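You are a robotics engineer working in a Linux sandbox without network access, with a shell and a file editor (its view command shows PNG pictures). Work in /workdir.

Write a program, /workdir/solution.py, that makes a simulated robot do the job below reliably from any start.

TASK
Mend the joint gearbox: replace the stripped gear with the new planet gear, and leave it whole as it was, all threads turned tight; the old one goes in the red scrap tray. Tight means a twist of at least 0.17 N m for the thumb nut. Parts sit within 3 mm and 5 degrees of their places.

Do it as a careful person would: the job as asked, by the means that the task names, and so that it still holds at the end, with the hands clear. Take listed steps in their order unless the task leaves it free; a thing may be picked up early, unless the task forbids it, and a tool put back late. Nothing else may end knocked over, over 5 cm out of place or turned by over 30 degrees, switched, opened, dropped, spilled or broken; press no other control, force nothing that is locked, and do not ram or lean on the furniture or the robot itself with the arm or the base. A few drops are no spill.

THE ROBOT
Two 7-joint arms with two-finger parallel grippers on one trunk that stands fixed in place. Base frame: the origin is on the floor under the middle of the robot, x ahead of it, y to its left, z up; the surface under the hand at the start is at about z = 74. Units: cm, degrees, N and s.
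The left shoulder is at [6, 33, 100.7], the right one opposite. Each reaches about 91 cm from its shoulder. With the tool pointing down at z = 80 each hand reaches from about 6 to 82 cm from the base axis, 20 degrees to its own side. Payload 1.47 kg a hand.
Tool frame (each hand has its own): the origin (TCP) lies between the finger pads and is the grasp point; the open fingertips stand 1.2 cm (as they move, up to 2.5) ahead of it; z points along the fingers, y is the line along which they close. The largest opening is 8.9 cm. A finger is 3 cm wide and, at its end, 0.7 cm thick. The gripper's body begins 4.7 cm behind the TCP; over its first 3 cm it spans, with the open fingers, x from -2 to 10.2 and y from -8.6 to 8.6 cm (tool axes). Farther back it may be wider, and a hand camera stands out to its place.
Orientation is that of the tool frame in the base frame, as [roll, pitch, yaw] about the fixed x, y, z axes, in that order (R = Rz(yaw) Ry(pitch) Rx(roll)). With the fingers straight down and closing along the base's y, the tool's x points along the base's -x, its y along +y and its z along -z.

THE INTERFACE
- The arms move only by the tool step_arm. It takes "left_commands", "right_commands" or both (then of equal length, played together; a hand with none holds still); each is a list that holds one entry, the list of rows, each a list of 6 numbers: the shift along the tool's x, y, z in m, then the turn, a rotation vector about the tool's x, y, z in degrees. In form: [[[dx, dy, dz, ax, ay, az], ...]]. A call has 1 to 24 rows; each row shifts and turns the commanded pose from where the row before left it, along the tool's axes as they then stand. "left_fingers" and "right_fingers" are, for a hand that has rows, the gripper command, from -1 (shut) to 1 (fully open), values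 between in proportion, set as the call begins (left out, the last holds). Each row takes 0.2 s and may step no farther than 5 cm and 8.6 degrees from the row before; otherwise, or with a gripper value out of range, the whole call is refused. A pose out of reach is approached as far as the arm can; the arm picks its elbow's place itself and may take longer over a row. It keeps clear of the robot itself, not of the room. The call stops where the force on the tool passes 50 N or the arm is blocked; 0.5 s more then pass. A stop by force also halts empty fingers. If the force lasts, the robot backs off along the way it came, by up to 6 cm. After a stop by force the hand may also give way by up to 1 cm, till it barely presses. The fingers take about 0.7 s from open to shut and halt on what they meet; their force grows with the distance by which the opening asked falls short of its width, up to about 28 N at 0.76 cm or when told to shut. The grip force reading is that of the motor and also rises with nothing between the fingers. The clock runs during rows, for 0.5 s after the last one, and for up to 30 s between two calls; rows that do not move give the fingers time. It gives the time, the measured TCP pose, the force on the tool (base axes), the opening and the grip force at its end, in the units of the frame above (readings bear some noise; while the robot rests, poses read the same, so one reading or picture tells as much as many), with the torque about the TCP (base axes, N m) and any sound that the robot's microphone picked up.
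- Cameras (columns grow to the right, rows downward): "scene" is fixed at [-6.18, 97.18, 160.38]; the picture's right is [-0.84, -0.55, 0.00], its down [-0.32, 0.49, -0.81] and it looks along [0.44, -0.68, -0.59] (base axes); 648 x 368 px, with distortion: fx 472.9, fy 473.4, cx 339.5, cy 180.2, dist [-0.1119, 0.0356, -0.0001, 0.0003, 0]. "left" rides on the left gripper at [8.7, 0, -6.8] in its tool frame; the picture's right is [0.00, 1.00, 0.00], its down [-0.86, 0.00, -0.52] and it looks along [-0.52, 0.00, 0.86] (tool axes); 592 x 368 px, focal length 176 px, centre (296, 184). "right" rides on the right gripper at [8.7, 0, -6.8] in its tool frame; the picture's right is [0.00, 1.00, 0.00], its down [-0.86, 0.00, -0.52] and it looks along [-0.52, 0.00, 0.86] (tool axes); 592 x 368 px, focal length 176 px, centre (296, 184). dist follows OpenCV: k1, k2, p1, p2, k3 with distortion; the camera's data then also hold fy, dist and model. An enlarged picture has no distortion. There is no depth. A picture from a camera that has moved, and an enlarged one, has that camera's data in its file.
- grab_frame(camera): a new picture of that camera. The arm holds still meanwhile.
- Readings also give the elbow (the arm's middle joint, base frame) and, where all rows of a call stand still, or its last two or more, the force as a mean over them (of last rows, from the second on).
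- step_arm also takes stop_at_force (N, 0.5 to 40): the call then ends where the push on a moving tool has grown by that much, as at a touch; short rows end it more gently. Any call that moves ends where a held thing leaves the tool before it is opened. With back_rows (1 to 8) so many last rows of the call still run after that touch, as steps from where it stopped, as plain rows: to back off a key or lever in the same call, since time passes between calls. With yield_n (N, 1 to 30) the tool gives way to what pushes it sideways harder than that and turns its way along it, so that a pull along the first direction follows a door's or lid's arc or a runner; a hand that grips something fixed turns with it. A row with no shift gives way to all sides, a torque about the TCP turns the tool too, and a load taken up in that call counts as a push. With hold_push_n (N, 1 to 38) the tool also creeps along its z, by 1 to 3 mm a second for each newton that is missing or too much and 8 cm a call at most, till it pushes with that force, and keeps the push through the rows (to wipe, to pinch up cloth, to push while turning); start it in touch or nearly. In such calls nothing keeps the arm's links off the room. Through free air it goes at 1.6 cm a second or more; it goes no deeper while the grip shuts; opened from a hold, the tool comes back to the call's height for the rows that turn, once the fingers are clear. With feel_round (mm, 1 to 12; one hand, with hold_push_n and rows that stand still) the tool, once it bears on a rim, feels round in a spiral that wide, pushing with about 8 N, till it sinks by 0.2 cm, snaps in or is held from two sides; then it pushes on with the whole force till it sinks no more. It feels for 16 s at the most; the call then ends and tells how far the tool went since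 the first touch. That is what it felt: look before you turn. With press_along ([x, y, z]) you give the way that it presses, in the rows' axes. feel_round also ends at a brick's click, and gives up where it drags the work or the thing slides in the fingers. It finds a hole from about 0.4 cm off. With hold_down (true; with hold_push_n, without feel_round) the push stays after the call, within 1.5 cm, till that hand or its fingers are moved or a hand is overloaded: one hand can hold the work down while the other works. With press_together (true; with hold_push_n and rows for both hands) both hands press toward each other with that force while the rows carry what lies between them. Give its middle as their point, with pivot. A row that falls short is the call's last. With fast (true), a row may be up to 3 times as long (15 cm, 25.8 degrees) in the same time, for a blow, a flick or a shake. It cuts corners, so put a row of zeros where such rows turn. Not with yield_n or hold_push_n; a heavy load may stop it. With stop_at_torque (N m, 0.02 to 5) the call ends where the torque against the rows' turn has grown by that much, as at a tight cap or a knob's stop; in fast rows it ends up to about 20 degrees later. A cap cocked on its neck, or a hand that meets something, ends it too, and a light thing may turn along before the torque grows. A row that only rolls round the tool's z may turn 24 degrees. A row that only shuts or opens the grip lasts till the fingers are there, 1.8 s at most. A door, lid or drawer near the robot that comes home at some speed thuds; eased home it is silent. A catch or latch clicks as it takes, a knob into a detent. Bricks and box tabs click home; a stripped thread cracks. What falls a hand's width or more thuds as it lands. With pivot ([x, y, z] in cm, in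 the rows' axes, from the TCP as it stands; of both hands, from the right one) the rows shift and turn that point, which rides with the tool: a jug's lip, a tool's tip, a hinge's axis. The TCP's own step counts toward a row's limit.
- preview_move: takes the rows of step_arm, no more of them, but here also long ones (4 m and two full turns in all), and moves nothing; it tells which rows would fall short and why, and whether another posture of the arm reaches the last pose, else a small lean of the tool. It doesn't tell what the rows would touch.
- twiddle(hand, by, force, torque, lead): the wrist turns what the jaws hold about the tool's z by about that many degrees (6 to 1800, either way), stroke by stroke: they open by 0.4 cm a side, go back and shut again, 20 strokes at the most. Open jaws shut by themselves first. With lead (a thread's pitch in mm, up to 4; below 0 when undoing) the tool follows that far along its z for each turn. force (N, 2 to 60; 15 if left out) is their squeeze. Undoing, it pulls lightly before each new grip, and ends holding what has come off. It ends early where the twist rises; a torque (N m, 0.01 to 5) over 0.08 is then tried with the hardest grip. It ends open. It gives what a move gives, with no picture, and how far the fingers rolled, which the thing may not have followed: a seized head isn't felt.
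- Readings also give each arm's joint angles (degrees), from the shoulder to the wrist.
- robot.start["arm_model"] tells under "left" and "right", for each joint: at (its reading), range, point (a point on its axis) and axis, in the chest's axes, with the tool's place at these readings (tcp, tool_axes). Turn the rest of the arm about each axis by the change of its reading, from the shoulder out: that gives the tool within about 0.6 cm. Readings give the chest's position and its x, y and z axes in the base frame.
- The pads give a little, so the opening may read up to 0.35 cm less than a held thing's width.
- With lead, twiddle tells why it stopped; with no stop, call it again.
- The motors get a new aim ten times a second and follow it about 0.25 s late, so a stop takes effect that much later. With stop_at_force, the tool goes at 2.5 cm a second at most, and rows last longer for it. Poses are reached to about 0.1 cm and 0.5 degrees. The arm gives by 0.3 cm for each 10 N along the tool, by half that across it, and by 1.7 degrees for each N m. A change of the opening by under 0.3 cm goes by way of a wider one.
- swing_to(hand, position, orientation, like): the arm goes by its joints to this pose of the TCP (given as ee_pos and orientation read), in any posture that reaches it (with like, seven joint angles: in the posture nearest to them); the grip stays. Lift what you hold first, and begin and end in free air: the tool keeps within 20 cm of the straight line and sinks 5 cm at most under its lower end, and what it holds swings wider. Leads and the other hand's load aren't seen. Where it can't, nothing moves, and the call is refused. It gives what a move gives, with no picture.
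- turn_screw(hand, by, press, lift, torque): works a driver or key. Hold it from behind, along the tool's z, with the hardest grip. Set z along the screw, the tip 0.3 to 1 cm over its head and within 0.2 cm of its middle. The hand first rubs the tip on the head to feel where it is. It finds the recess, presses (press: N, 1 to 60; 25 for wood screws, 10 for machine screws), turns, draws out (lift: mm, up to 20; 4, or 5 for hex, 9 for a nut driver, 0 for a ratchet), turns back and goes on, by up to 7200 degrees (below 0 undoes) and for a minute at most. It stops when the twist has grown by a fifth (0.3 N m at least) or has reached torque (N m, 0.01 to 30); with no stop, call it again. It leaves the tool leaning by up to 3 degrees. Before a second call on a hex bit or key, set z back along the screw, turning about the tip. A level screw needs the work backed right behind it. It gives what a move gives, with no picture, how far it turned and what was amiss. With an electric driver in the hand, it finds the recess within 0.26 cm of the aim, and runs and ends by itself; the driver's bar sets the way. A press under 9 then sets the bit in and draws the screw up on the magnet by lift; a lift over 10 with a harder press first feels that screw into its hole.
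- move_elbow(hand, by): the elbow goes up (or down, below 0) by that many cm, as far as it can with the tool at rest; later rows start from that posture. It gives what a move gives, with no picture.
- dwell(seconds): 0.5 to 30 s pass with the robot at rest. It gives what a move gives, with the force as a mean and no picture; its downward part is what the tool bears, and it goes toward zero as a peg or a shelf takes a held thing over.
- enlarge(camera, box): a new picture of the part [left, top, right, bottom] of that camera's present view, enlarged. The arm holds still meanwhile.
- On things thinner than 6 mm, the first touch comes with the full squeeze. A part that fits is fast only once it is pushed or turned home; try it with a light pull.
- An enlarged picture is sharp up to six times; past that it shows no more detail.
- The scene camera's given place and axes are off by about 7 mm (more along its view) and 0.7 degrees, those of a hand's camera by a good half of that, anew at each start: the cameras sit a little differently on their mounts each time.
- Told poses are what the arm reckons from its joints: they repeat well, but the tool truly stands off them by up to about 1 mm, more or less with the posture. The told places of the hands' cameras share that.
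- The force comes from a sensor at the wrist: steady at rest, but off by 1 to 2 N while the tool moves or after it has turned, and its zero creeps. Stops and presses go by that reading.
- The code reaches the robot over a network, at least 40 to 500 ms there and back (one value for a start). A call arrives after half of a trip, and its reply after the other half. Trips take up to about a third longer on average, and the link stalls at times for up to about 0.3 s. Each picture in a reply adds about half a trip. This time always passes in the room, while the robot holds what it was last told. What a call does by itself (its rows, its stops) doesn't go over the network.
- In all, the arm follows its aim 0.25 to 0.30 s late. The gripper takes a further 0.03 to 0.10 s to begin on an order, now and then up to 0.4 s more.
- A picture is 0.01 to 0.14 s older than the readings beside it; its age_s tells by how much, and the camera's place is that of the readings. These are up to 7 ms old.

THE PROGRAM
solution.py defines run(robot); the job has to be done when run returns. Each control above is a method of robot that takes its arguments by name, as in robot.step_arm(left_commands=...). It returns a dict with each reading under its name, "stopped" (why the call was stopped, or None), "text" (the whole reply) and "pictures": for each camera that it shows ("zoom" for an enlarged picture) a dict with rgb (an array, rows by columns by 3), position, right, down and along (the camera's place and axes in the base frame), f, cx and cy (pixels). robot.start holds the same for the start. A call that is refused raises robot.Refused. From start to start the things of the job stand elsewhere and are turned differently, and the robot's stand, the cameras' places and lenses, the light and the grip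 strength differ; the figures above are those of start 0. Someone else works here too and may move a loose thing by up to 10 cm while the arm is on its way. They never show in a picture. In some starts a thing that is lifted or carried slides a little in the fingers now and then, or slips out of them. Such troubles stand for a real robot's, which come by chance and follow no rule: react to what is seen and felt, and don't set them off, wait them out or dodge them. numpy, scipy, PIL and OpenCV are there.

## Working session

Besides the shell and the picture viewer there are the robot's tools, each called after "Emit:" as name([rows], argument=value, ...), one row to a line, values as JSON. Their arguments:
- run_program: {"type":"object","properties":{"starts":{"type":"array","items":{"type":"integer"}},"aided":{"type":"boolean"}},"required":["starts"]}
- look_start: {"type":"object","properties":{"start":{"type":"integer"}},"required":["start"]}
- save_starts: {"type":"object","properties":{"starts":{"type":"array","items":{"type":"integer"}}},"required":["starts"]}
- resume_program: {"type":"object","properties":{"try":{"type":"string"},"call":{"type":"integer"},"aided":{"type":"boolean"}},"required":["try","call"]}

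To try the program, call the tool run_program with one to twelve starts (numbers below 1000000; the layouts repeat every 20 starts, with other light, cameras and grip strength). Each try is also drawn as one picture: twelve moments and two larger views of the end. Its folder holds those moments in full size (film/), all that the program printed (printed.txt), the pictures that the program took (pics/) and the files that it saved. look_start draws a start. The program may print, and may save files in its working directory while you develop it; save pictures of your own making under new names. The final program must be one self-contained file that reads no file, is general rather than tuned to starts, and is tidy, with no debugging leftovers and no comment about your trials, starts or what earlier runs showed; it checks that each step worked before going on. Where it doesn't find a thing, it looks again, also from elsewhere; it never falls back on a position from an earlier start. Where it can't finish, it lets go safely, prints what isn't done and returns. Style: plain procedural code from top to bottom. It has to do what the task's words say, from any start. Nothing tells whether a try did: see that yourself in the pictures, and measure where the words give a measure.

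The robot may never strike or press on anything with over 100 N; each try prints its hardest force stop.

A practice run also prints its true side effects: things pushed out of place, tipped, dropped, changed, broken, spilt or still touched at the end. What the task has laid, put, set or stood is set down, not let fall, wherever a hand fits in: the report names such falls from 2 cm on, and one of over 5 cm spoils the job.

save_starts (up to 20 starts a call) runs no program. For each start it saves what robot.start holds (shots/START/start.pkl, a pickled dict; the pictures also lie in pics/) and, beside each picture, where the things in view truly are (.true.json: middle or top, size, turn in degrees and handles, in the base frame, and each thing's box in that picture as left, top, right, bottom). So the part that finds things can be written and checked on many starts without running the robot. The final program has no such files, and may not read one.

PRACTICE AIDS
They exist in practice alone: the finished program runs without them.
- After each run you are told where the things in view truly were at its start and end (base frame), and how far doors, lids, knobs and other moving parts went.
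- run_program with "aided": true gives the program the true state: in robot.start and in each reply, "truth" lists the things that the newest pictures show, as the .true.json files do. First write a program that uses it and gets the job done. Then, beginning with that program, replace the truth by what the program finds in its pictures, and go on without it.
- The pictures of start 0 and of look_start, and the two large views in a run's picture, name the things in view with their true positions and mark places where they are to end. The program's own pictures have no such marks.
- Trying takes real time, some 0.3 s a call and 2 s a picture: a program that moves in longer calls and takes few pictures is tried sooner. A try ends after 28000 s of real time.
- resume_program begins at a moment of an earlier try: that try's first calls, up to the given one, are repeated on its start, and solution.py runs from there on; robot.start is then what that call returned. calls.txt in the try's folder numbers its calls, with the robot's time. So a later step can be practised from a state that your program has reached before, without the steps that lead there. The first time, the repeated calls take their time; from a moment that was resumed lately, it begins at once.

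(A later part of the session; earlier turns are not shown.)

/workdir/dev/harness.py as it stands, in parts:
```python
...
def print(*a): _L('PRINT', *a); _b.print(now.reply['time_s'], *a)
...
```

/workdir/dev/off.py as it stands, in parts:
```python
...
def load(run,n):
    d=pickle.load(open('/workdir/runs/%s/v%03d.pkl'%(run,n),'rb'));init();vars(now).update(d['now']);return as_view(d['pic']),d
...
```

```bash
cd /workdir && python3 -c "
import pickle,json
s=pickle.load(open('shots/0/start.pkl','rb'))
print(s.keys())
for h in ('left','right'):
    print(h, json.dumps(s['arm_model'][h]))
print(s['text'][:1500])
"; grep '  M ' runs/009_start2/log.txt | cut -c1-210 | head -70
```

```text
dict_keys(['stopped', 'text', 'time_s', 'left_ee_pos', 'left_orientation', 'left_wrist_force', 'left_moment', 'left_gripper_width', 'left_finger_force', 'left_joint angles', 'left_elbow', 'right_ee_pos', 'right_orientation', 'right_wrist_force', 'right_moment', 'right_gripper_width', 'right_finger_force', 'right_joint angles', 'right_elbow', 'chest position', 'chest axes', 'pictures', 'arm_model'])
left {"at": [-64.43, -41.42, 40.79, 124.65, 25.75, 89.16, 148.01], "range": [[-175.0, 175.0], [-116.0, 118.0], [-175.0, 175.0], [-3.0, 181.0], [-175.0, 175.0], [-95.0, 178.0], [-175.0, 175.0]], "point": [[6.0, 33.0, 0.0], [6.0, 33.0, 0.0], [-2.36, 15.51, 21.97], [2.02, 16.72, 24.6], [32.94, 32.04, 31.1], [32.94, 32.04, 31.1], [39.41, 36.04, 21.4]], "axis": [[0.0, 0.0, -1.0], [-0.9021, 0.4316, 0.0], [0.2855, 0.5968, -0.7499], [-0.4716, 0.7687, 0.4322], [-0.8487, -0.5287, 0.0144], [-0.5288, 0.8487, -0.0025], [-0.0016, 0.002, 1.0]], "slides": [false, false, false, false, false, false, false], "tcp": [39.43, 36.01, 6.42], "tool_axes": [[-1.0, 0.0011, -0.0016], [0.0011, 1.0, -0.002], [0.0016, -0.002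, -1.0]]}
right {"at": [27.67, 8.96, 12.68, 83.42, -1.98, 87.83, -139.61], "range": [[-175.0, 175.0], [-116.0, 118.0], [-175.0, 175.0], [-3.0, 181.0], [-175.0, 175.0], [-95.0, 178.0], [-175.0, 175.0]], "point": [[6.0, -33.0, 0.0], [6.0, -33.0, 0.0], [10.04, -30.88, 28.94], [13.99, -27.51, 28.14], [40.5, -5.4, 34.59], [40.5, -5.4, 34.59], [46.3, -0.49, 24.89]], "axis": [[0.0, 0.0, 1.0], [-0.4643, 0.8857, 0.0], [0.1379, 0.0723, 0.9878], [-0.6451, 0.7634, 0.0342], [0.7624, 0.646, -0.0378], [-0.6464, 0.763, -0.0003], [0.0002, -0.0002, -1.0]], "slides": [false, false, false, false, false, false, false], "tcp": [46.3, -0.49, 9.91], "tool_axes": [[-1.0, 0.002, -0.0002], [0.002, 1.0, -0.0002], [0.0002, -0.0002, -1.0]]}
time_s: 0.0
left_ee_pos: [39.43, 36.0, 107.13]
left_orientation: [-179.9, 0.1, 179.9]
left_wrist_force: [0.0, 0.0, 0.0]
left_moment: [0.0, 0.0, 0.0]
left_gripper_width: 8.88
left_finger_force: 0.0
left_joint angles: [-64.4, -41.4, 40.8, 124.7, 25.8, 89.2, 148.0]
left_elbow: [1.99, 16.7, 125.31]
right_ee_pos: [46.3, -0.49, 110.62]
right_orientation: [180.0, 0.0, 179.9]
right_wrist_force: [0.0, 0.0, 0.0]
right_moment: [0.0, 0.0, 0.0]
right_gripper_width: 8.88
right_finger_force: 0.1
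right_joint angles: [27.7, 9.0, 12.7, 83.4, -2.0, 87.8, -139.6]
right_elbow: [14.01, -27.51, 128.81]
chest position: [-0.02, -0.0, 100.71]
chest axes: [[1.0, 0.0, 0.0], [0.0, 1.0, 0.0], [0.0, 0.0, 1.0]]
  M 1 2.1 l step [31.99, 44.03, 110.01] [-179.9, 0.1, -179.9] F [-0.3, -0.4, -0.4] Mz 0.0 w 8.88 j 48.0 -162.6 e 119.9 left joints allow a turn about the tool's z of: [60.0, -360.0]
  M 2 3.7 r step [37.95, -6.02, 112.97] [-179.9, 0.1, -179.8] F [0.0, -0.1, 0.0] Mz 0.01 w 8.88 j 87.3 -131.9 e 130.11 right joints allow a turn about the tool's z of: [310.0, -90.0]
  M 4 4.8 r step [37.95, -6.02, 112.97] [-179.9, 0.0, -179.8] F [-0.3, -0.3, -0.3] Mz 0.0 w 8.88 j 87.3 -131.9 e 130.11 right joints allow a turn about the tool's z of: [310.0, -90.0]
  M 6 7.2 r step [48.78, 1.93, 92.43] [-180.0, -0.1, 179.8] F [0.3, -0.1, 0.0] Mz 0.0 w 8.88 j 76.9 -152.7 e 126.09 right joints allow a turn about the tool's z of: [350.0, -20.0]
  M 8 8.8 r step [47.14, 1.32, 100.29] [179.8, 0.1, 167.2] F [-0.4, -0.1, 0.0] Mz 0.01 w 8.88 j 82.6 -136.4 e 127.79 right joints allow a turn about the tool's z of: [340.0, -40.0]
  M 10 10.5 r step [49.0, 4.97, 91.3] [-180.0, -0.1, 167.3] F [-0.4, 0.2, -0.1] Mz 0.01 w 8.88 j 77.7 -140.3 e 124.41 right joints allow a turn about the tool's z of: [340.0, -40.0]
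  M 12 14.0 r step [39.37, -1.08, 91.29] [179.9, -0.2, 77.1] F [-0.8, 0.1, 0.4] Mz 0.01 w 8.88 j 120.2 -41.7 e 129.5 right joints allow a turn about the tool's z of: [250.0, -140.0]
  M 14 16.2 r step [43.36, 1.46, 89.29] [179.9, 0.0, 32.5] F [-1.5, -0.1, 0.6] Mz 0.02 w 8.88 j 105.2 -12.7 e 125.21 right joints allow a turn about the tool's z of: [210.0, -180.0]
  M 16 18.5 r step [40.31, 2.89, 91.26] [-179.9, -0.1, -12.8] F [-1.4, -0.1, 0.6] Mz 0.01 w 8.88 j 117.3 31.3 e 124.11 right joints allow a turn about the tool's z of: [160.0, -230.0]
  M 18 20.1 r step [44.2, 1.95, 98.25] [-179.9, -0.1, -12.8] F [-1.4, 0.1, 0.2] Mz 0.01 w 8.88 j 109.8 30.7 e 124.69 right joints allow a turn about the tool's z of: [160.0, -220.0]
  M 20 23.5 r step [44.42, 2.96, 89.24] [179.9, -0.2, -102.9] F [-0.9, -0.2, 0.5] Mz 0.01 w 8.88 j 107.8 109.8 e 117.31 right joints allow a turn about the tool's z of: [70.0, -310.0]
  M 22 25.0 r step [45.4, 6.36, 92.47] [179.9, -0.2, -102.8] F [-0.9, -0.3, 0.6] Mz 0.01 w 8.88 j 103.4 114.7 e 117.4 right joints allow a turn about the tool's z of: [60.0, -310.0]
  M 24 30.7 r step [40.46, -1.89, 106.14] [180.0, 0.0, 85.8] F [-1.1, -0.6, 0.1] Mz 0.01 w 8.88 j 143.7 -52.5 e 129.81 right joints allow a turn about the tool's z of: [270.0, -120.0]
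  M 25 33.9 r step [37.93, -6.05, 113.03] [179.9, 0.0, 180.0] F [-0.3, -0.5, -0.1] Mz 0.0 w 8.88 j 155.8 -153.5 e 129.4 right joints allow a turn about the tool's z of: [360.0, -20.0]
  M 27 36.4 r step [48.74, 2.18, 92.5] [180.0, -0.2, 179.8] F [-0.2, -0.8, -0.1] Mz 0.01 w 8.88 j 167.3 -118.9 e 123.69 right joints allow a turn about the tool's z of: [300.0, -70.0]
  M 29 37.9 r step [50.3, 1.04, 88.59] [180.0, -0.2, 179.9] F [-0.5, 0.3, 0.3] Mz 0.0 w 8.88 j 167.2 -118.7 e 122.29 right joints allow a turn about the tool's z of: [300.0, -70.0]
  M 31 39.0 r step [48.22, 1.07, 87.07] [180.0, -0.1, 179.9] F [-0.5, -0.2, 0.4] Mz 0.0 w 3.36 j 165.8 -116.3 e 122.69 right joints allow a turn about the tool's z of: [290.0, -70.0]
  M 32 42.0 r step [48.34, 1.01, 87.02] [-179.9, -0.2, -86.8] F [-0.9, 0.2, 0.5] Mz 0.03 w 3.36 j 167.9 148.7 e 123.31 right joints allow a turn about the tool's z of: [30.0, -340.0]
  M 33 43.1 r step [48.31, 1.06, 87.03] [-179.9, -0.2, -86.5] F [-1.3, 0.0, 0.3] Mz 0.02 w 3.36 j 167.9 148.5 e 123.29 right joints allow a turn about the tool's z of: [30.0, -340.0]
  M 34 45.5 r step [48.29, 1.01, 84.21] [-180.0, -0.2, -86.4] F [-0.1, -0.2, 0.0] Mz 0.0 w 3.36 j 169.2 150.1 e 122.4 right joints allow a turn about the tool's z of: [30.0, -340.0]
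  M 35 46.5 r step [48.34, 1.0, 84.24] [-179.9, -0.1, -86.5] F [1.1, -0.1, 0.5] Mz 0.0 w 2.4 j 169.2 150.1 e 122.4 right joints allow a turn about the tool's z of: [30.0, -340.0]
  M 36 49.8 r step [48.37, 1.06, 84.42] [179.9, -0.1, -146.4] F [3.6, 1.9, -0.4] Mz -0.03 w 2.4 j 157.3 -133.9 e 109.89 right joints allow a turn about the tool's z of: [330.0, -40.0]
  M 37 53.8 r step [48.31, 0.94, 84.37] [-179.9, -0.1, -86.7] F [0.3, -0.1, 0.2] Mz 0.0 w 3.36 j 168.6 150.6 e 122.31 right joints allow a turn about the tool's z of: [30.0, -340.0]
  M 38 55.0 r step [48.33, 0.98, 84.36] [-179.8, -0.1, -86.6] F [1.9, 0.8, 0.0] Mz -0.02 w 2.36 j 168.5 150.6 e 122.31 right joints allow a turn about the tool's z of: [30.0, -340.0]
  M 39 58.2 r step [48.34, 1.06, 84.53] [179.9, 0.1, -146.4] F [4.0, 1.8, -0.4] Mz -0.03 w 2.36 j 157.1 -133.7 e 109.8 right joints allow a turn about the tool's z of: [330.0, -40.0]
  M 40 62.3 r step [48.27, 1.0, 84.54] [180.0, -0.2, -86.4] F [-0.4, 0.5, 0.0] Mz 0.01 w 3.36 j 168.3 150.5 e 122.29 right joints allow a turn about the tool's z of: [30.0, -340.0]
  M 41 63.3 r step [48.33, 0.97, 84.55] [-179.9, -0.1, -86.6] F [2.7, -0.7, 0.1] Mz -0.02 w 2.4 j 168.1 150.6 e 122.29 right joints allow a turn about the tool's z of: [30.0, -340.0]
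  M 42 66.6 r step [48.31, 1.04, 84.73] [179.8, 0.1, -146.3] F [3.6, 1.3, 0.2] Mz -0.04 w 2.4 j 157.0 -133.8 e 109.81 right joints allow a turn about the tool's z of: [330.0, -40.0]
  M 43 70.6 r step [48.22, 1.02, 84.62] [180.0, -0.1, -86.6] F [0.3, -0.3, -0.1] Mz 0.0 w 3.44 j 167.9 150.9 e 122.2 right joints allow a turn about the tool's z of: [30.0, -340.0]
  M 44 71.6 r step [48.34, 0.98, 84.71] [-179.9, -0.1, -86.6] F [1.8, 0.4, -0.2] Mz -0.03 w 2.4 j 167.7 150.9 e 122.2 right joints allow a turn about the tool's z of: [30.0, -340.0]
  M 45 74.8 r step [48.36, 1.07, 84.87] [179.8, 0.1, -146.6] F [3.4, 1.1, 0.3] Mz 0.0 w 2.4 j 157.1 -133.5 e 109.69 right joints allow a turn about the tool's z of: [330.0, -40.0]
  M 46 78.8 r step [48.29, 1.08, 84.83] [-180.0, -0.2, -86.9] F [-0.4, 0.1, -0.4] Mz 0.01 w 3.4 j 167.5 151.5 e 122.09 right joints allow a turn about the tool's z of: [30.0, -340.0]
  M 47 79.8 r step [48.33, 1.05, 84.85] [-179.8, -0.2, -86.4] F [1.7, 0.4, 0.0] Mz -0.02 w 2.36 j 167.4 151.1 e 122.09 right joints allow a turn about the tool's z of: [30.0, -340.0]
  M 48 83.1 r step [48.4, 1.1, 85.04] [180.0, 0.2, -146.6] F [4.6, 0.6, 0.7] Mz -0.03 w 2.36 j 157.2 -133.4 e 109.7 right joints allow a turn about the tool's z of: [330.0, -40.0]
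  M 49 87.1 r step [48.29, 0.99, 84.93] [-179.9, -0.1, -86.7] F [-0.3, 0.1, -0.1] Mz 0.0 w 3.4 j 166.9 151.5 e 122.1 right joints allow a turn about the tool's z of: [30.0, -340.0]
  M 50 88.1 r step [48.34, 0.97, 84.9] [-179.9, -0.1, -86.5] F [2.2, -0.7, 0.0] Mz 0.0 w 2.4 j 166.9 151.3 e 122.1 right joints allow a turn about the tool's z of: [30.0, -340.0]
  M 51 91.3 r step [48.34, 1.04, 85.07] [179.9, 0.3, -146.5] F [4.6, 1.3, -0.4] Mz -0.04 w 2.4 j 157.0 -133.5 e 109.78 right joints allow a turn about the tool's z of: [330.0, -40.0]
  M 52 95.3 r step [48.32, 0.97, 85.12] [-179.9, -0.1, -86.6] F [0.1, 0.1, -0.3] Mz 0.0 w 3.36 j 166.8 151.2 e 122.21 right joints allow a turn about the tool's z of: [30.0, -340.0]
  M 53 96.5 r step [48.33, 0.96, 85.08] [-179.9, 0.0, -86.5] F [1.2, 0.0, -0.2] Mz -0.02 w 2.4 j 166.8 151.2 e 122.12 right joints allow a turn about the tool's z of: [30.0, -340.0]
  M 54 99.7 r step [48.34, 1.05, 85.25] [179.8, 0.1, -146.1] F [3.7, 1.7, 1.2] Mz -0.03 w 2.4 j 157.1 -133.8 e 109.5 right joints allow a turn about the tool's z of: [330.0, -40.0]
  M 55 103.7 r step [48.31, 0.98, 85.22] [179.9, -0.3, -86.8] F [0.3, 0.4, 0.3] Mz 0.0 w 3.4 j 166.9 151.4 e 122.1 right joints allow a turn about the tool's z of: [30.0, -340.0]
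  M 56 104.7 r step [48.34, 1.0, 85.23] [180.0, -0.2, -86.7] F [1.3, 0.1, 0.0] Mz -0.01 w 2.36 j 166.9 151.4 e 122.1 right joints allow a turn about the tool's z of: [30.0, -340.0]
  M 57 107.9 r step [48.32, 1.05, 85.36] [179.8, 0.1, -146.2] F [3.7, 2.2, -0.4] Mz -0.01 w 2.36 j 157.0 -133.7 e 109.3 right joints allow a turn about the tool's z of: [330.0, -40.0]
  M 58 108.9 r step [48.32, 1.01, 85.48] [179.8, 0.2, -146.3] F [4.1, 2.5, -1.2] Mz -0.01 w 2.36 j 157.0 -133.5 e 109.3 right joints allow a turn about the tool's z of: [330.0, -40.0]
  M 59 110.8 r step [48.28, 1.0, 87.65] [179.8, 0.0, -146.5] F [-0.1, -0.2, -0.6] Mz -0.01 w 2.36 j 157.1 -133.9 e 110.3 right joints allow a turn about the tool's z of: [330.0, -40.0]
  M 60 113.5 r step [43.42, -14.09, 87.64] [-180.0, -0.1, -146.5] F [0.2, -0.3, -0.5] Mz 0.0 w 2.36 j 125.1 -137.6 e 109.69 right joints allow a turn about the tool's z of: [350.0, -40.0]
  M 61 118.9 r step [43.39, -14.03, 78.08] [180.0, -0.1, -146.4] F [-0.4, 0.1, 0.0] Mz 0.01 w 2.36 j 126.0 -135.7 e 106.31 right joints allow a turn about the tool's z of: [350.0, -40.0]
  M 62 119.9 r step [43.42, -14.02, 77.63] [180.0, -0.1, -146.4] F [0.1, 0.2, -0.4] Mz 0.0 w 2.36 j 126.2 -135.6 e 106.21 right joints allow a turn about the tool's z of: [350.0, -40.0]
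  M 63 121.9 r step [43.43, -14.02, 77.11] [180.0, -0.1, -146.4] F [-0.1, 0.0, 0.1] Mz 0.0 w 2.36 j 126.3 -135.6 e 106.0 right joints allow a turn about the tool's z of: [350.0, -40.0] stopped in row 7 (right h
  M 64 122.9 r step [43.43, -14.02, 77.11] [180.0, -0.1, -146.4] F [-0.1, -0.3, -0.2] Mz 0.0 w 3.6 j 126.3 -135.6 e 106.0 right joints allow a turn about the tool's z of: [350.0, -40.0]
  M 65 127.7 r step [43.4, -14.05, 87.13] [180.0, -0.1, -146.4] F [-0.3, 0.3, 0.3] Mz 0.0 w 3.6 j 124.9 -137.7 e 109.91 right joints allow a turn about the tool's z of: [350.0, -40.0]
  M 66 128.8 r step [43.41, -14.06, 87.13] [180.0, -0.1, -146.4] F [0.0, 0.3, -0.2] Mz 0.0 w 8.88 j 124.9 -137.7 e 109.91 right joints allow a turn about the tool's z of: [350.0, -40.0]
  M 68 131.2 r step [37.86, -6.08, 113.05] [-179.9, 0.1, -179.7] F [0.0, 0.3, 0.3] Mz 0.0 w 8.88 j 138.8 -103.8 e 122.49 right joints allow a turn about the tool's z of: [310.0, -90.0]
  M 70 133.6 r step [48.77, 2.19, 92.46] [-179.9, 0.0, 179.9] F [-0.3, 0.0, 0.1] Mz 0.0 w 8.88 j 160.1 -105.5 e 116.18 right joints allow a turn about the tool's z of: [300.0, -70.0]
  M 72 135.2 r step [45.58, 6.21, 88.62] [-179.9, 0.0, 180.0] F [0.0, 0.2, -0.2] Mz 0.01 w 8.88 j 166.1 -99.4 e 115.09 right joints allow a turn about the tool's z of: [280.0, -80.0]
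  M 74 136.4 r step [43.61, 6.24, 87.11] [-179.9, 0.0, 180.0] F [-0.3, 0.1, 0.1] Mz 0.0 w 3.44 j 165.0 -96.6 e 115.11 right joints allow a turn about the tool's z of: [280.0, -80.0]
  M 75 139.3 r step [43.65, 6.21, 87.06] [-180.0, -0.1, -66.8] F [-1.1, 0.2, 0.4] Mz 0.02 w 3.44 j 173.2 137.8 e 122.69 right joints allow a turn about the tool's z of: [40.0, -330.0]
  M 76 140.3 r step [43.66, 6.17, 87.08] [-180.0, -0.1, -66.7] F [-0.8, 0.3, 0.4] Mz 0.01 w 3.44 j 173.2 137.7 e 122.69 right joints allow a turn about the tool's z of: [40.0, -330.0]
  M 77 142.5 r step [43.66, 6.24, 84.28] [-180.0, -0.1, -66.6] F [-0.3, -0.1, -0.5] Mz 0.0 w 3.44 j 173.0 140.9 e 121.01 right joints allow a turn about the tool's z of: [30.0, -330.0]
  M 78 143.7 r step [43.56, 6.19, 84.28] [179.8, -0.1, -66.7] F [-2.1, -1.5, 0.9] Mz -0.04 w 2.4 j 173.0 140.9 e 121.01 right joints allow a turn about the tool's z of: [30.0, -330.0]
  M 79 146.9 r step [43.62, 6.25, 84.45] [-180.0, -0.1, -126.4] F [0.1, 0.9, -0.2] Mz 0.0 w 2.4 j 164.8 -145.9 e 108.81 right joints allow a turn about the tool's z of: [330.0, -30.0]
  M 80 150.9 r step [43.68, 6.14, 84.44] [179.9, 0.0, -67.0] F [0.2, 0.1, -0.3] Mz 0.0 w 3.44 j 172.6 141.1 e 121.02 right joints allow a turn about the tool's z of: [30.0, -330.0]
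  M 81 151.9 r step [43.58, 6.16, 84.45] [179.9, -0.1, -66.4] F [-2.1, -1.0, 0.5] Mz 0.0 w 2.36 j 172.6 140.7 e 121.02 right joints allow a turn about the tool's z of: [30.0, -330.0]
  M 82 155.2 r step [43.62, 6.23, 84.61] [179.9, -0.2, -126.7] F [0.4, -0.3, -0.2] Mz 0.0 w 2.36 j 164.8 -145.6 e 108.8 right joints allow a turn about the tool's z of: [330.0, -30.0]
  M 83 159.2 r step [43.59, 6.24, 84.62] [179.9, -0.1, -66.9] F [-0.4, 0.3, 0.3] Mz -0.01 w 3.36 j 172.4 141.4 e 121.01 right joints allow a turn about the tool's z of: [30.0, -330.0]
  M 84 160.4 r step [43.57, 6.21, 84.63] [179.8, -0.2, -66.8] F [-1.6, -0.6, 0.2] Mz -0.02 w 2.4 j 172.4 141.3 e 120.91 right joints allow a turn about the tool's z of: [30.0, -330.0]
  M 85 163.6 r step [43.65, 6.25, 84.79] [180.0, 0.1, -126.7] F [0.0, -0.3, 1.7] Mz -0.01 w 2.4 j 164.7 -145.5 e 108.69 right joints allow a turn about the tool's z of: [330.0, -30.0]
  M 86 167.6 r step [43.64, 6.21, 84.73] [179.9, -0.2, -67.0] F [0.0, -0.3, 0.0] Mz 0.0 w 3.4 j 172.1 141.8 e 120.91 right joints allow a turn about the tool's z of: [30.0, -330.0]
  M 87 168.6 r step [43.59, 6.2, 84.72] [179.8, -0.2, -66.9] F [-1.3, -1.3, 0.6] Mz -0.02 w 2.4 j 172.1 141.7 e 120.8 right joints allow a turn about the tool's z of: [30.0, -330.0]
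  M 88 171.8 r step [43.63, 6.23, 84.89] [-179.9, -0.1, -126.6] F [0.1, 0.0, -0.3] Mz -0.01 w 2.4 j 164.9 -145.7 e 108.88 right joints allow a turn about the tool's z of: [330.0, -30.0]
```

```bash
cd /workdir && python3 -c "
import pickle,glob
for run in ('009_start21','009_start2'):
  print(run)
  for f in sorted(glob.glob(f'runs/{run}/v*.pkl'))[::2]:
    d=pickle.load(open(f,'rb'));r=d['now']['reply'];h=d['now']['hand']
    print(f[-7:-4],h[0],[round(x) for x in r[h+'_ee_pos']],round(r[h+'_orientation'][2]),[round(x) for x in r[h+'_joint angles']],[round(x) for x in r[h+'_elbow']])
"; python3 -c "
import pickle,glob
for i in range(20):
    s=pickle.load(open(f'/workdir/shots/{i}/start.pkl','rb'))
    print(i,*[([round(x) for x in s[h+'_ee_pos']],[round(x) for x in s[h+'_joint angles']]) for h in ('left','right')])
"
```

```text
009_start21
001 r [38, -6, 113] 180 [88, -14, -41, 101, -10, 90, -131] [9, -37, 130]
003 r [41, -4, 93] 180 [88, -1, -48, 125, -1, 56, -140] [10, -30, 130]
005 r [41, 0, 91] 180 [90, 9, -48, 119, 8, 55, -142] [10, -25, 129]
007 r [36, -4, 89] 45 [79, -5, -35, 134, -4, 50, 1] [9, -32, 130]
009 r [37, -4, 98] 0 [76, -10, -31, 123, -6, 65, 48] [9, -34, 130]
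011 r [37, 1, 93] -90 [69, 0, -21, 124, 0, 56, 138] [10, -29, 130]
013 r [41, -4, 92] -180 [95, 0, -55, 124, 1, 56, -140] [10, -29, 130]
015 r [51, 4, 87] 123 [80, 37, -50, 96, 31, 62, -102] [14, -14, 122]
017 r [41, -4, 93] 180 [102, 1, -62, 124, 1, 56, -141] [10, -29, 130]
019 r [30, 11, 87] -161 [33, 14, 30, 118, -9, 50, -130] [14, -24, 128]
021 r [41, -3, 92] 180 [21, 0, 20, 124, 0, 56, -140] [10, -30, 130]
023 r [31, -19, 87] -171 [18, -29, 12, 160, 8, 48, -165] [-3, -35, 129]
025 r [41, -3, 93] -180 [19, 0, 22, 124, 0, 56, -140] [10, -30, 130]
027 r [55, -10, 87] -180 [10, 20, 16, 108, -7, 53, -151] [20, -29, 126]
029 r [41, -3, 93] -180 [16, 0, 24, 124, 0, 56, -140] [10, -30, 130]
031 r [49, 15, 94] 180 [32, 39, 25, 70, -16, 74, -123] [24, -19, 120]
033 r [38, -6, 113] 180 [12, -11, 24, 101, 5, 90, -144] [5, -31, 130]
035 r [51, -23, 78] -75 [-18, 20, 30, 130, -18, 34, 101] [20, -35, 127]
037 r [34, 0, 88] -64 [-5, -2, 54, 133, 2, 48, 112] [9, -29, 130]
039 r [34, 0, 82] -64 [-6, 11, 55, 136, -15, 39, 125] [15, -30, 129]
041 r [33, 2, 89] -64 [-7, 1, 59, 130, -1, 49, 116] [10, -29, 130]
043 r [56, -10, 77] -34 [-11, 38, 39, 109, -32, 46, 80] [27, -34, 122]
045 r [36, -3, 88] -34 [-20, -4, 63, 134, 5, 48, 74] [8, -29, 130]
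047 r [36, -3, 86] -34 [-19, 2, 64, 136, -3, 43, 80] [11, -30, 130]
049 r [36, -4, 84] -35 [-18, 4, 62, 137, -5, 40, 83] [12, -30, 130]
051 r [35, -2, 89] -35 [-17, -6, 63, 134, 7, 49, 76] [7, -28, 130]
053 r [51, 4, 77] 55 [-3, 52, 54, 98, -50, 57, 14] [31, -30, 116]
055 r [41, -3, 87] -140 [-37, 62, 95, 123, -64, 79, -135] [30, -44, 115]
057 r [35, 1, 93] -70 [-19, -6, 67, 127, 7, 56, 114] [7, -28, 130]
059 r [30, 11, 87] 95 [0, 28, 67, 117, -31, 55, -11] [22, -28, 126]
061 r [37, -8, 92] 95 [-65, 32, 111, 133, -33, 64, -30] [16, -43, 127]
063 r [34, 0, 88] -144 [-35, 51, 96, 129, -55, 71, -126] [27, -42, 119]
065 r [33, 1, 89] -50 [0, -1, 52, 132, 1, 48, 101] [9, -29, 130]
067 r [31, -18, 77] -80 [-9, -10, 44, 165, 18, 23, 98] [5, -29, 130]
069 r [35, -7, 88] -163 [9, -9, 33, 142, 7, 46, -161] [5, -30, 130]
071 r [37, 1, 93] -96 [-8, 1, 55, 123, -1, 56, 145] [10, -29, 130]
073 r [38, -6, 113] -180 [25, -11, 13, 101, 2, 89, -142] [5, -32, 130]
009_start2
001 r [38, -6, 113] -180 [87, -14, -40, 101, -9, 90, -132] [9, -36, 130]
003 r [49, 2, 92] 180 [77, 24, -44, 101, 18, 63, -153] [13, -19, 126]
005 r [49, 5, 91] 167 [78, 29, -44, 96, 22, 64, -140] [13, -17, 124]
007 r [43, 1, 89] 32 [105, 30, -71, 113, 33, 60, -13] [6, -16, 125]
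009 r [44, 2, 98] -13 [110, 34, -84, 102, 35, 76, 31] [5, -15, 125]
011 r [45, 6, 92] -103 [103, 54, -84, 96, 54, 82, 115] [6, -8, 117]
013 r [49, 2, 92] 180 [167, -34, -115, 99, -33, 68, -119] [25, -32, 124]
015 r [43, -14, 87] -146 [125, -74, -78, 130, -70, 89, -138] [26, -53, 110]
017 r [49, 2, 92] 180 [160, -58, -92, 96, -58, 85, -106] [31, -36, 116]
019 r [35, 13, 87] -160 [175, -68, -90, 103, -68, 85, -103] [33, -30, 112]
021 r [49, 2, 92] -180 [160, -66, -86, 96, -66, 91, -102] [33, -37, 113]
023 r [30, 9, 87] -123 [169, -71, -84, 116, -70, 87, -132] [34, -33, 111]
025 r [49, 2, 92] -180 [160, -65, -87, 96, -65, 91, -103] [33, -37, 114]
027 r [34, -20, 87] -165 [105, -79, -69, 150, -66, 91, -118] [18, -59, 108]
0 ([39, 36, 107], [-64, -41, 41, 125, 26, 89, 148]) ([46, 0, 111], [28, 9, 13, 83, -2, 88, -140])
1 ([44, 14, 104], [45, -11, -17, 115, -3, 75, -151]) ([36, -14, 111], [57, -25, -20, 116, -8, 88, -140])
2 ([47, 30, 104], [72, -28, -55, 118, -23, 80, -156]) ([44, -15, 104], [83, -19, -50, 116, -15, 77, -142])
3 ([45, 11, 105], [27, -6, 2, 109, 0, 77, -151]) ([54, -31, 102], [101, -25, -85, 107, -25, 77, -158])
4 ([39, 5, 108], [37, -9, 3, 108, 1, 82, -140]) ([38, -26, 110], [75, -42, -40, 120, -26, 94, -139])
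5 ([45, 10, 105], [28, -5, 3, 109, 0, 76, -150]) ([40, -24, 109], [77, -39, -42, 119, -25, 91, -139])
6 ([39, 6, 107], [33, -11, 6, 111, 1, 80, -142]) ([43, -27, 101], [87, -46, -58, 126, -37, 84, -136])
7 ([38, 8, 111], [42, -13, -4, 108, -1, 85, -142]) ([47, -31, 103], [69, -24, -56, 119, -21, 76, -159])
8 ([46, 5, 99], [26, 3, 9, 110, 0, 67, -144]) ([35, -30, 112], [74, -52, -37, 121, -29, 103, -138])
9 ([43, 18, 107], [39, -17, -14, 117, -4, 80, -154]) ([44, -24, 101], [91, -42, -60, 124, -36, 82, -136])
10 ([45, 9, 104], [29, -3, 3, 109, 0, 75, -149]) ([42, -33, 101], [66, -41, -52, 130, -32, 80, -151])
11 ([43, 32, 106], [53, -31, -40, 123, -20, 82, -160]) ([45, -12, 102], [37, -7, -8, 117, -1, 70, -151])
12 ([35, 17, 111], [61, -30, -23, 119, -11, 90, -139]) ([36, -16, 110], [65, -29, -25, 119, -12, 88, -138])
13 ([45, 9, 104], [28, -4, 3, 110, 0, 74, -149]) ([44, -22, 109], [96, -40, -56, 111, -32, 94, -135])
14 ([46, 3, 108], [24, 5, 14, 92, -1, 83, -142]) ([37, -42, 110], [-62, -36, 31, 122, 18, 90, 144])
15 ([41, 21, 106], [84, -36, -48, 120, -26, 86, -136]) ([37, -13, 108], [57, -23, -19, 118, -7, 83, -140])
16 ([36, 15, 110], [56, -26, -19, 118, -8, 87, -141]) ([44, -13, 104], [58, -11, -28, 114, -5, 75, -148])
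17 ([45, 11, 102], [27, -6, 2, 115, 0, 72, -151]) ([39, -25, 110], [75, -42, -41, 120, -26, 93, -139])
18 ([45, 13, 101], [48, -8, -19, 118, -3, 70, -150]) ([36, -16, 111], [59, -27, -21, 118, -10, 88, -140])
19 ([39, 3, 110], [43, -6, 0, 102, 0, 84, -138]) ([43, -32, 105], [-64, -38, 49, 123, 28, 85, 155])
```

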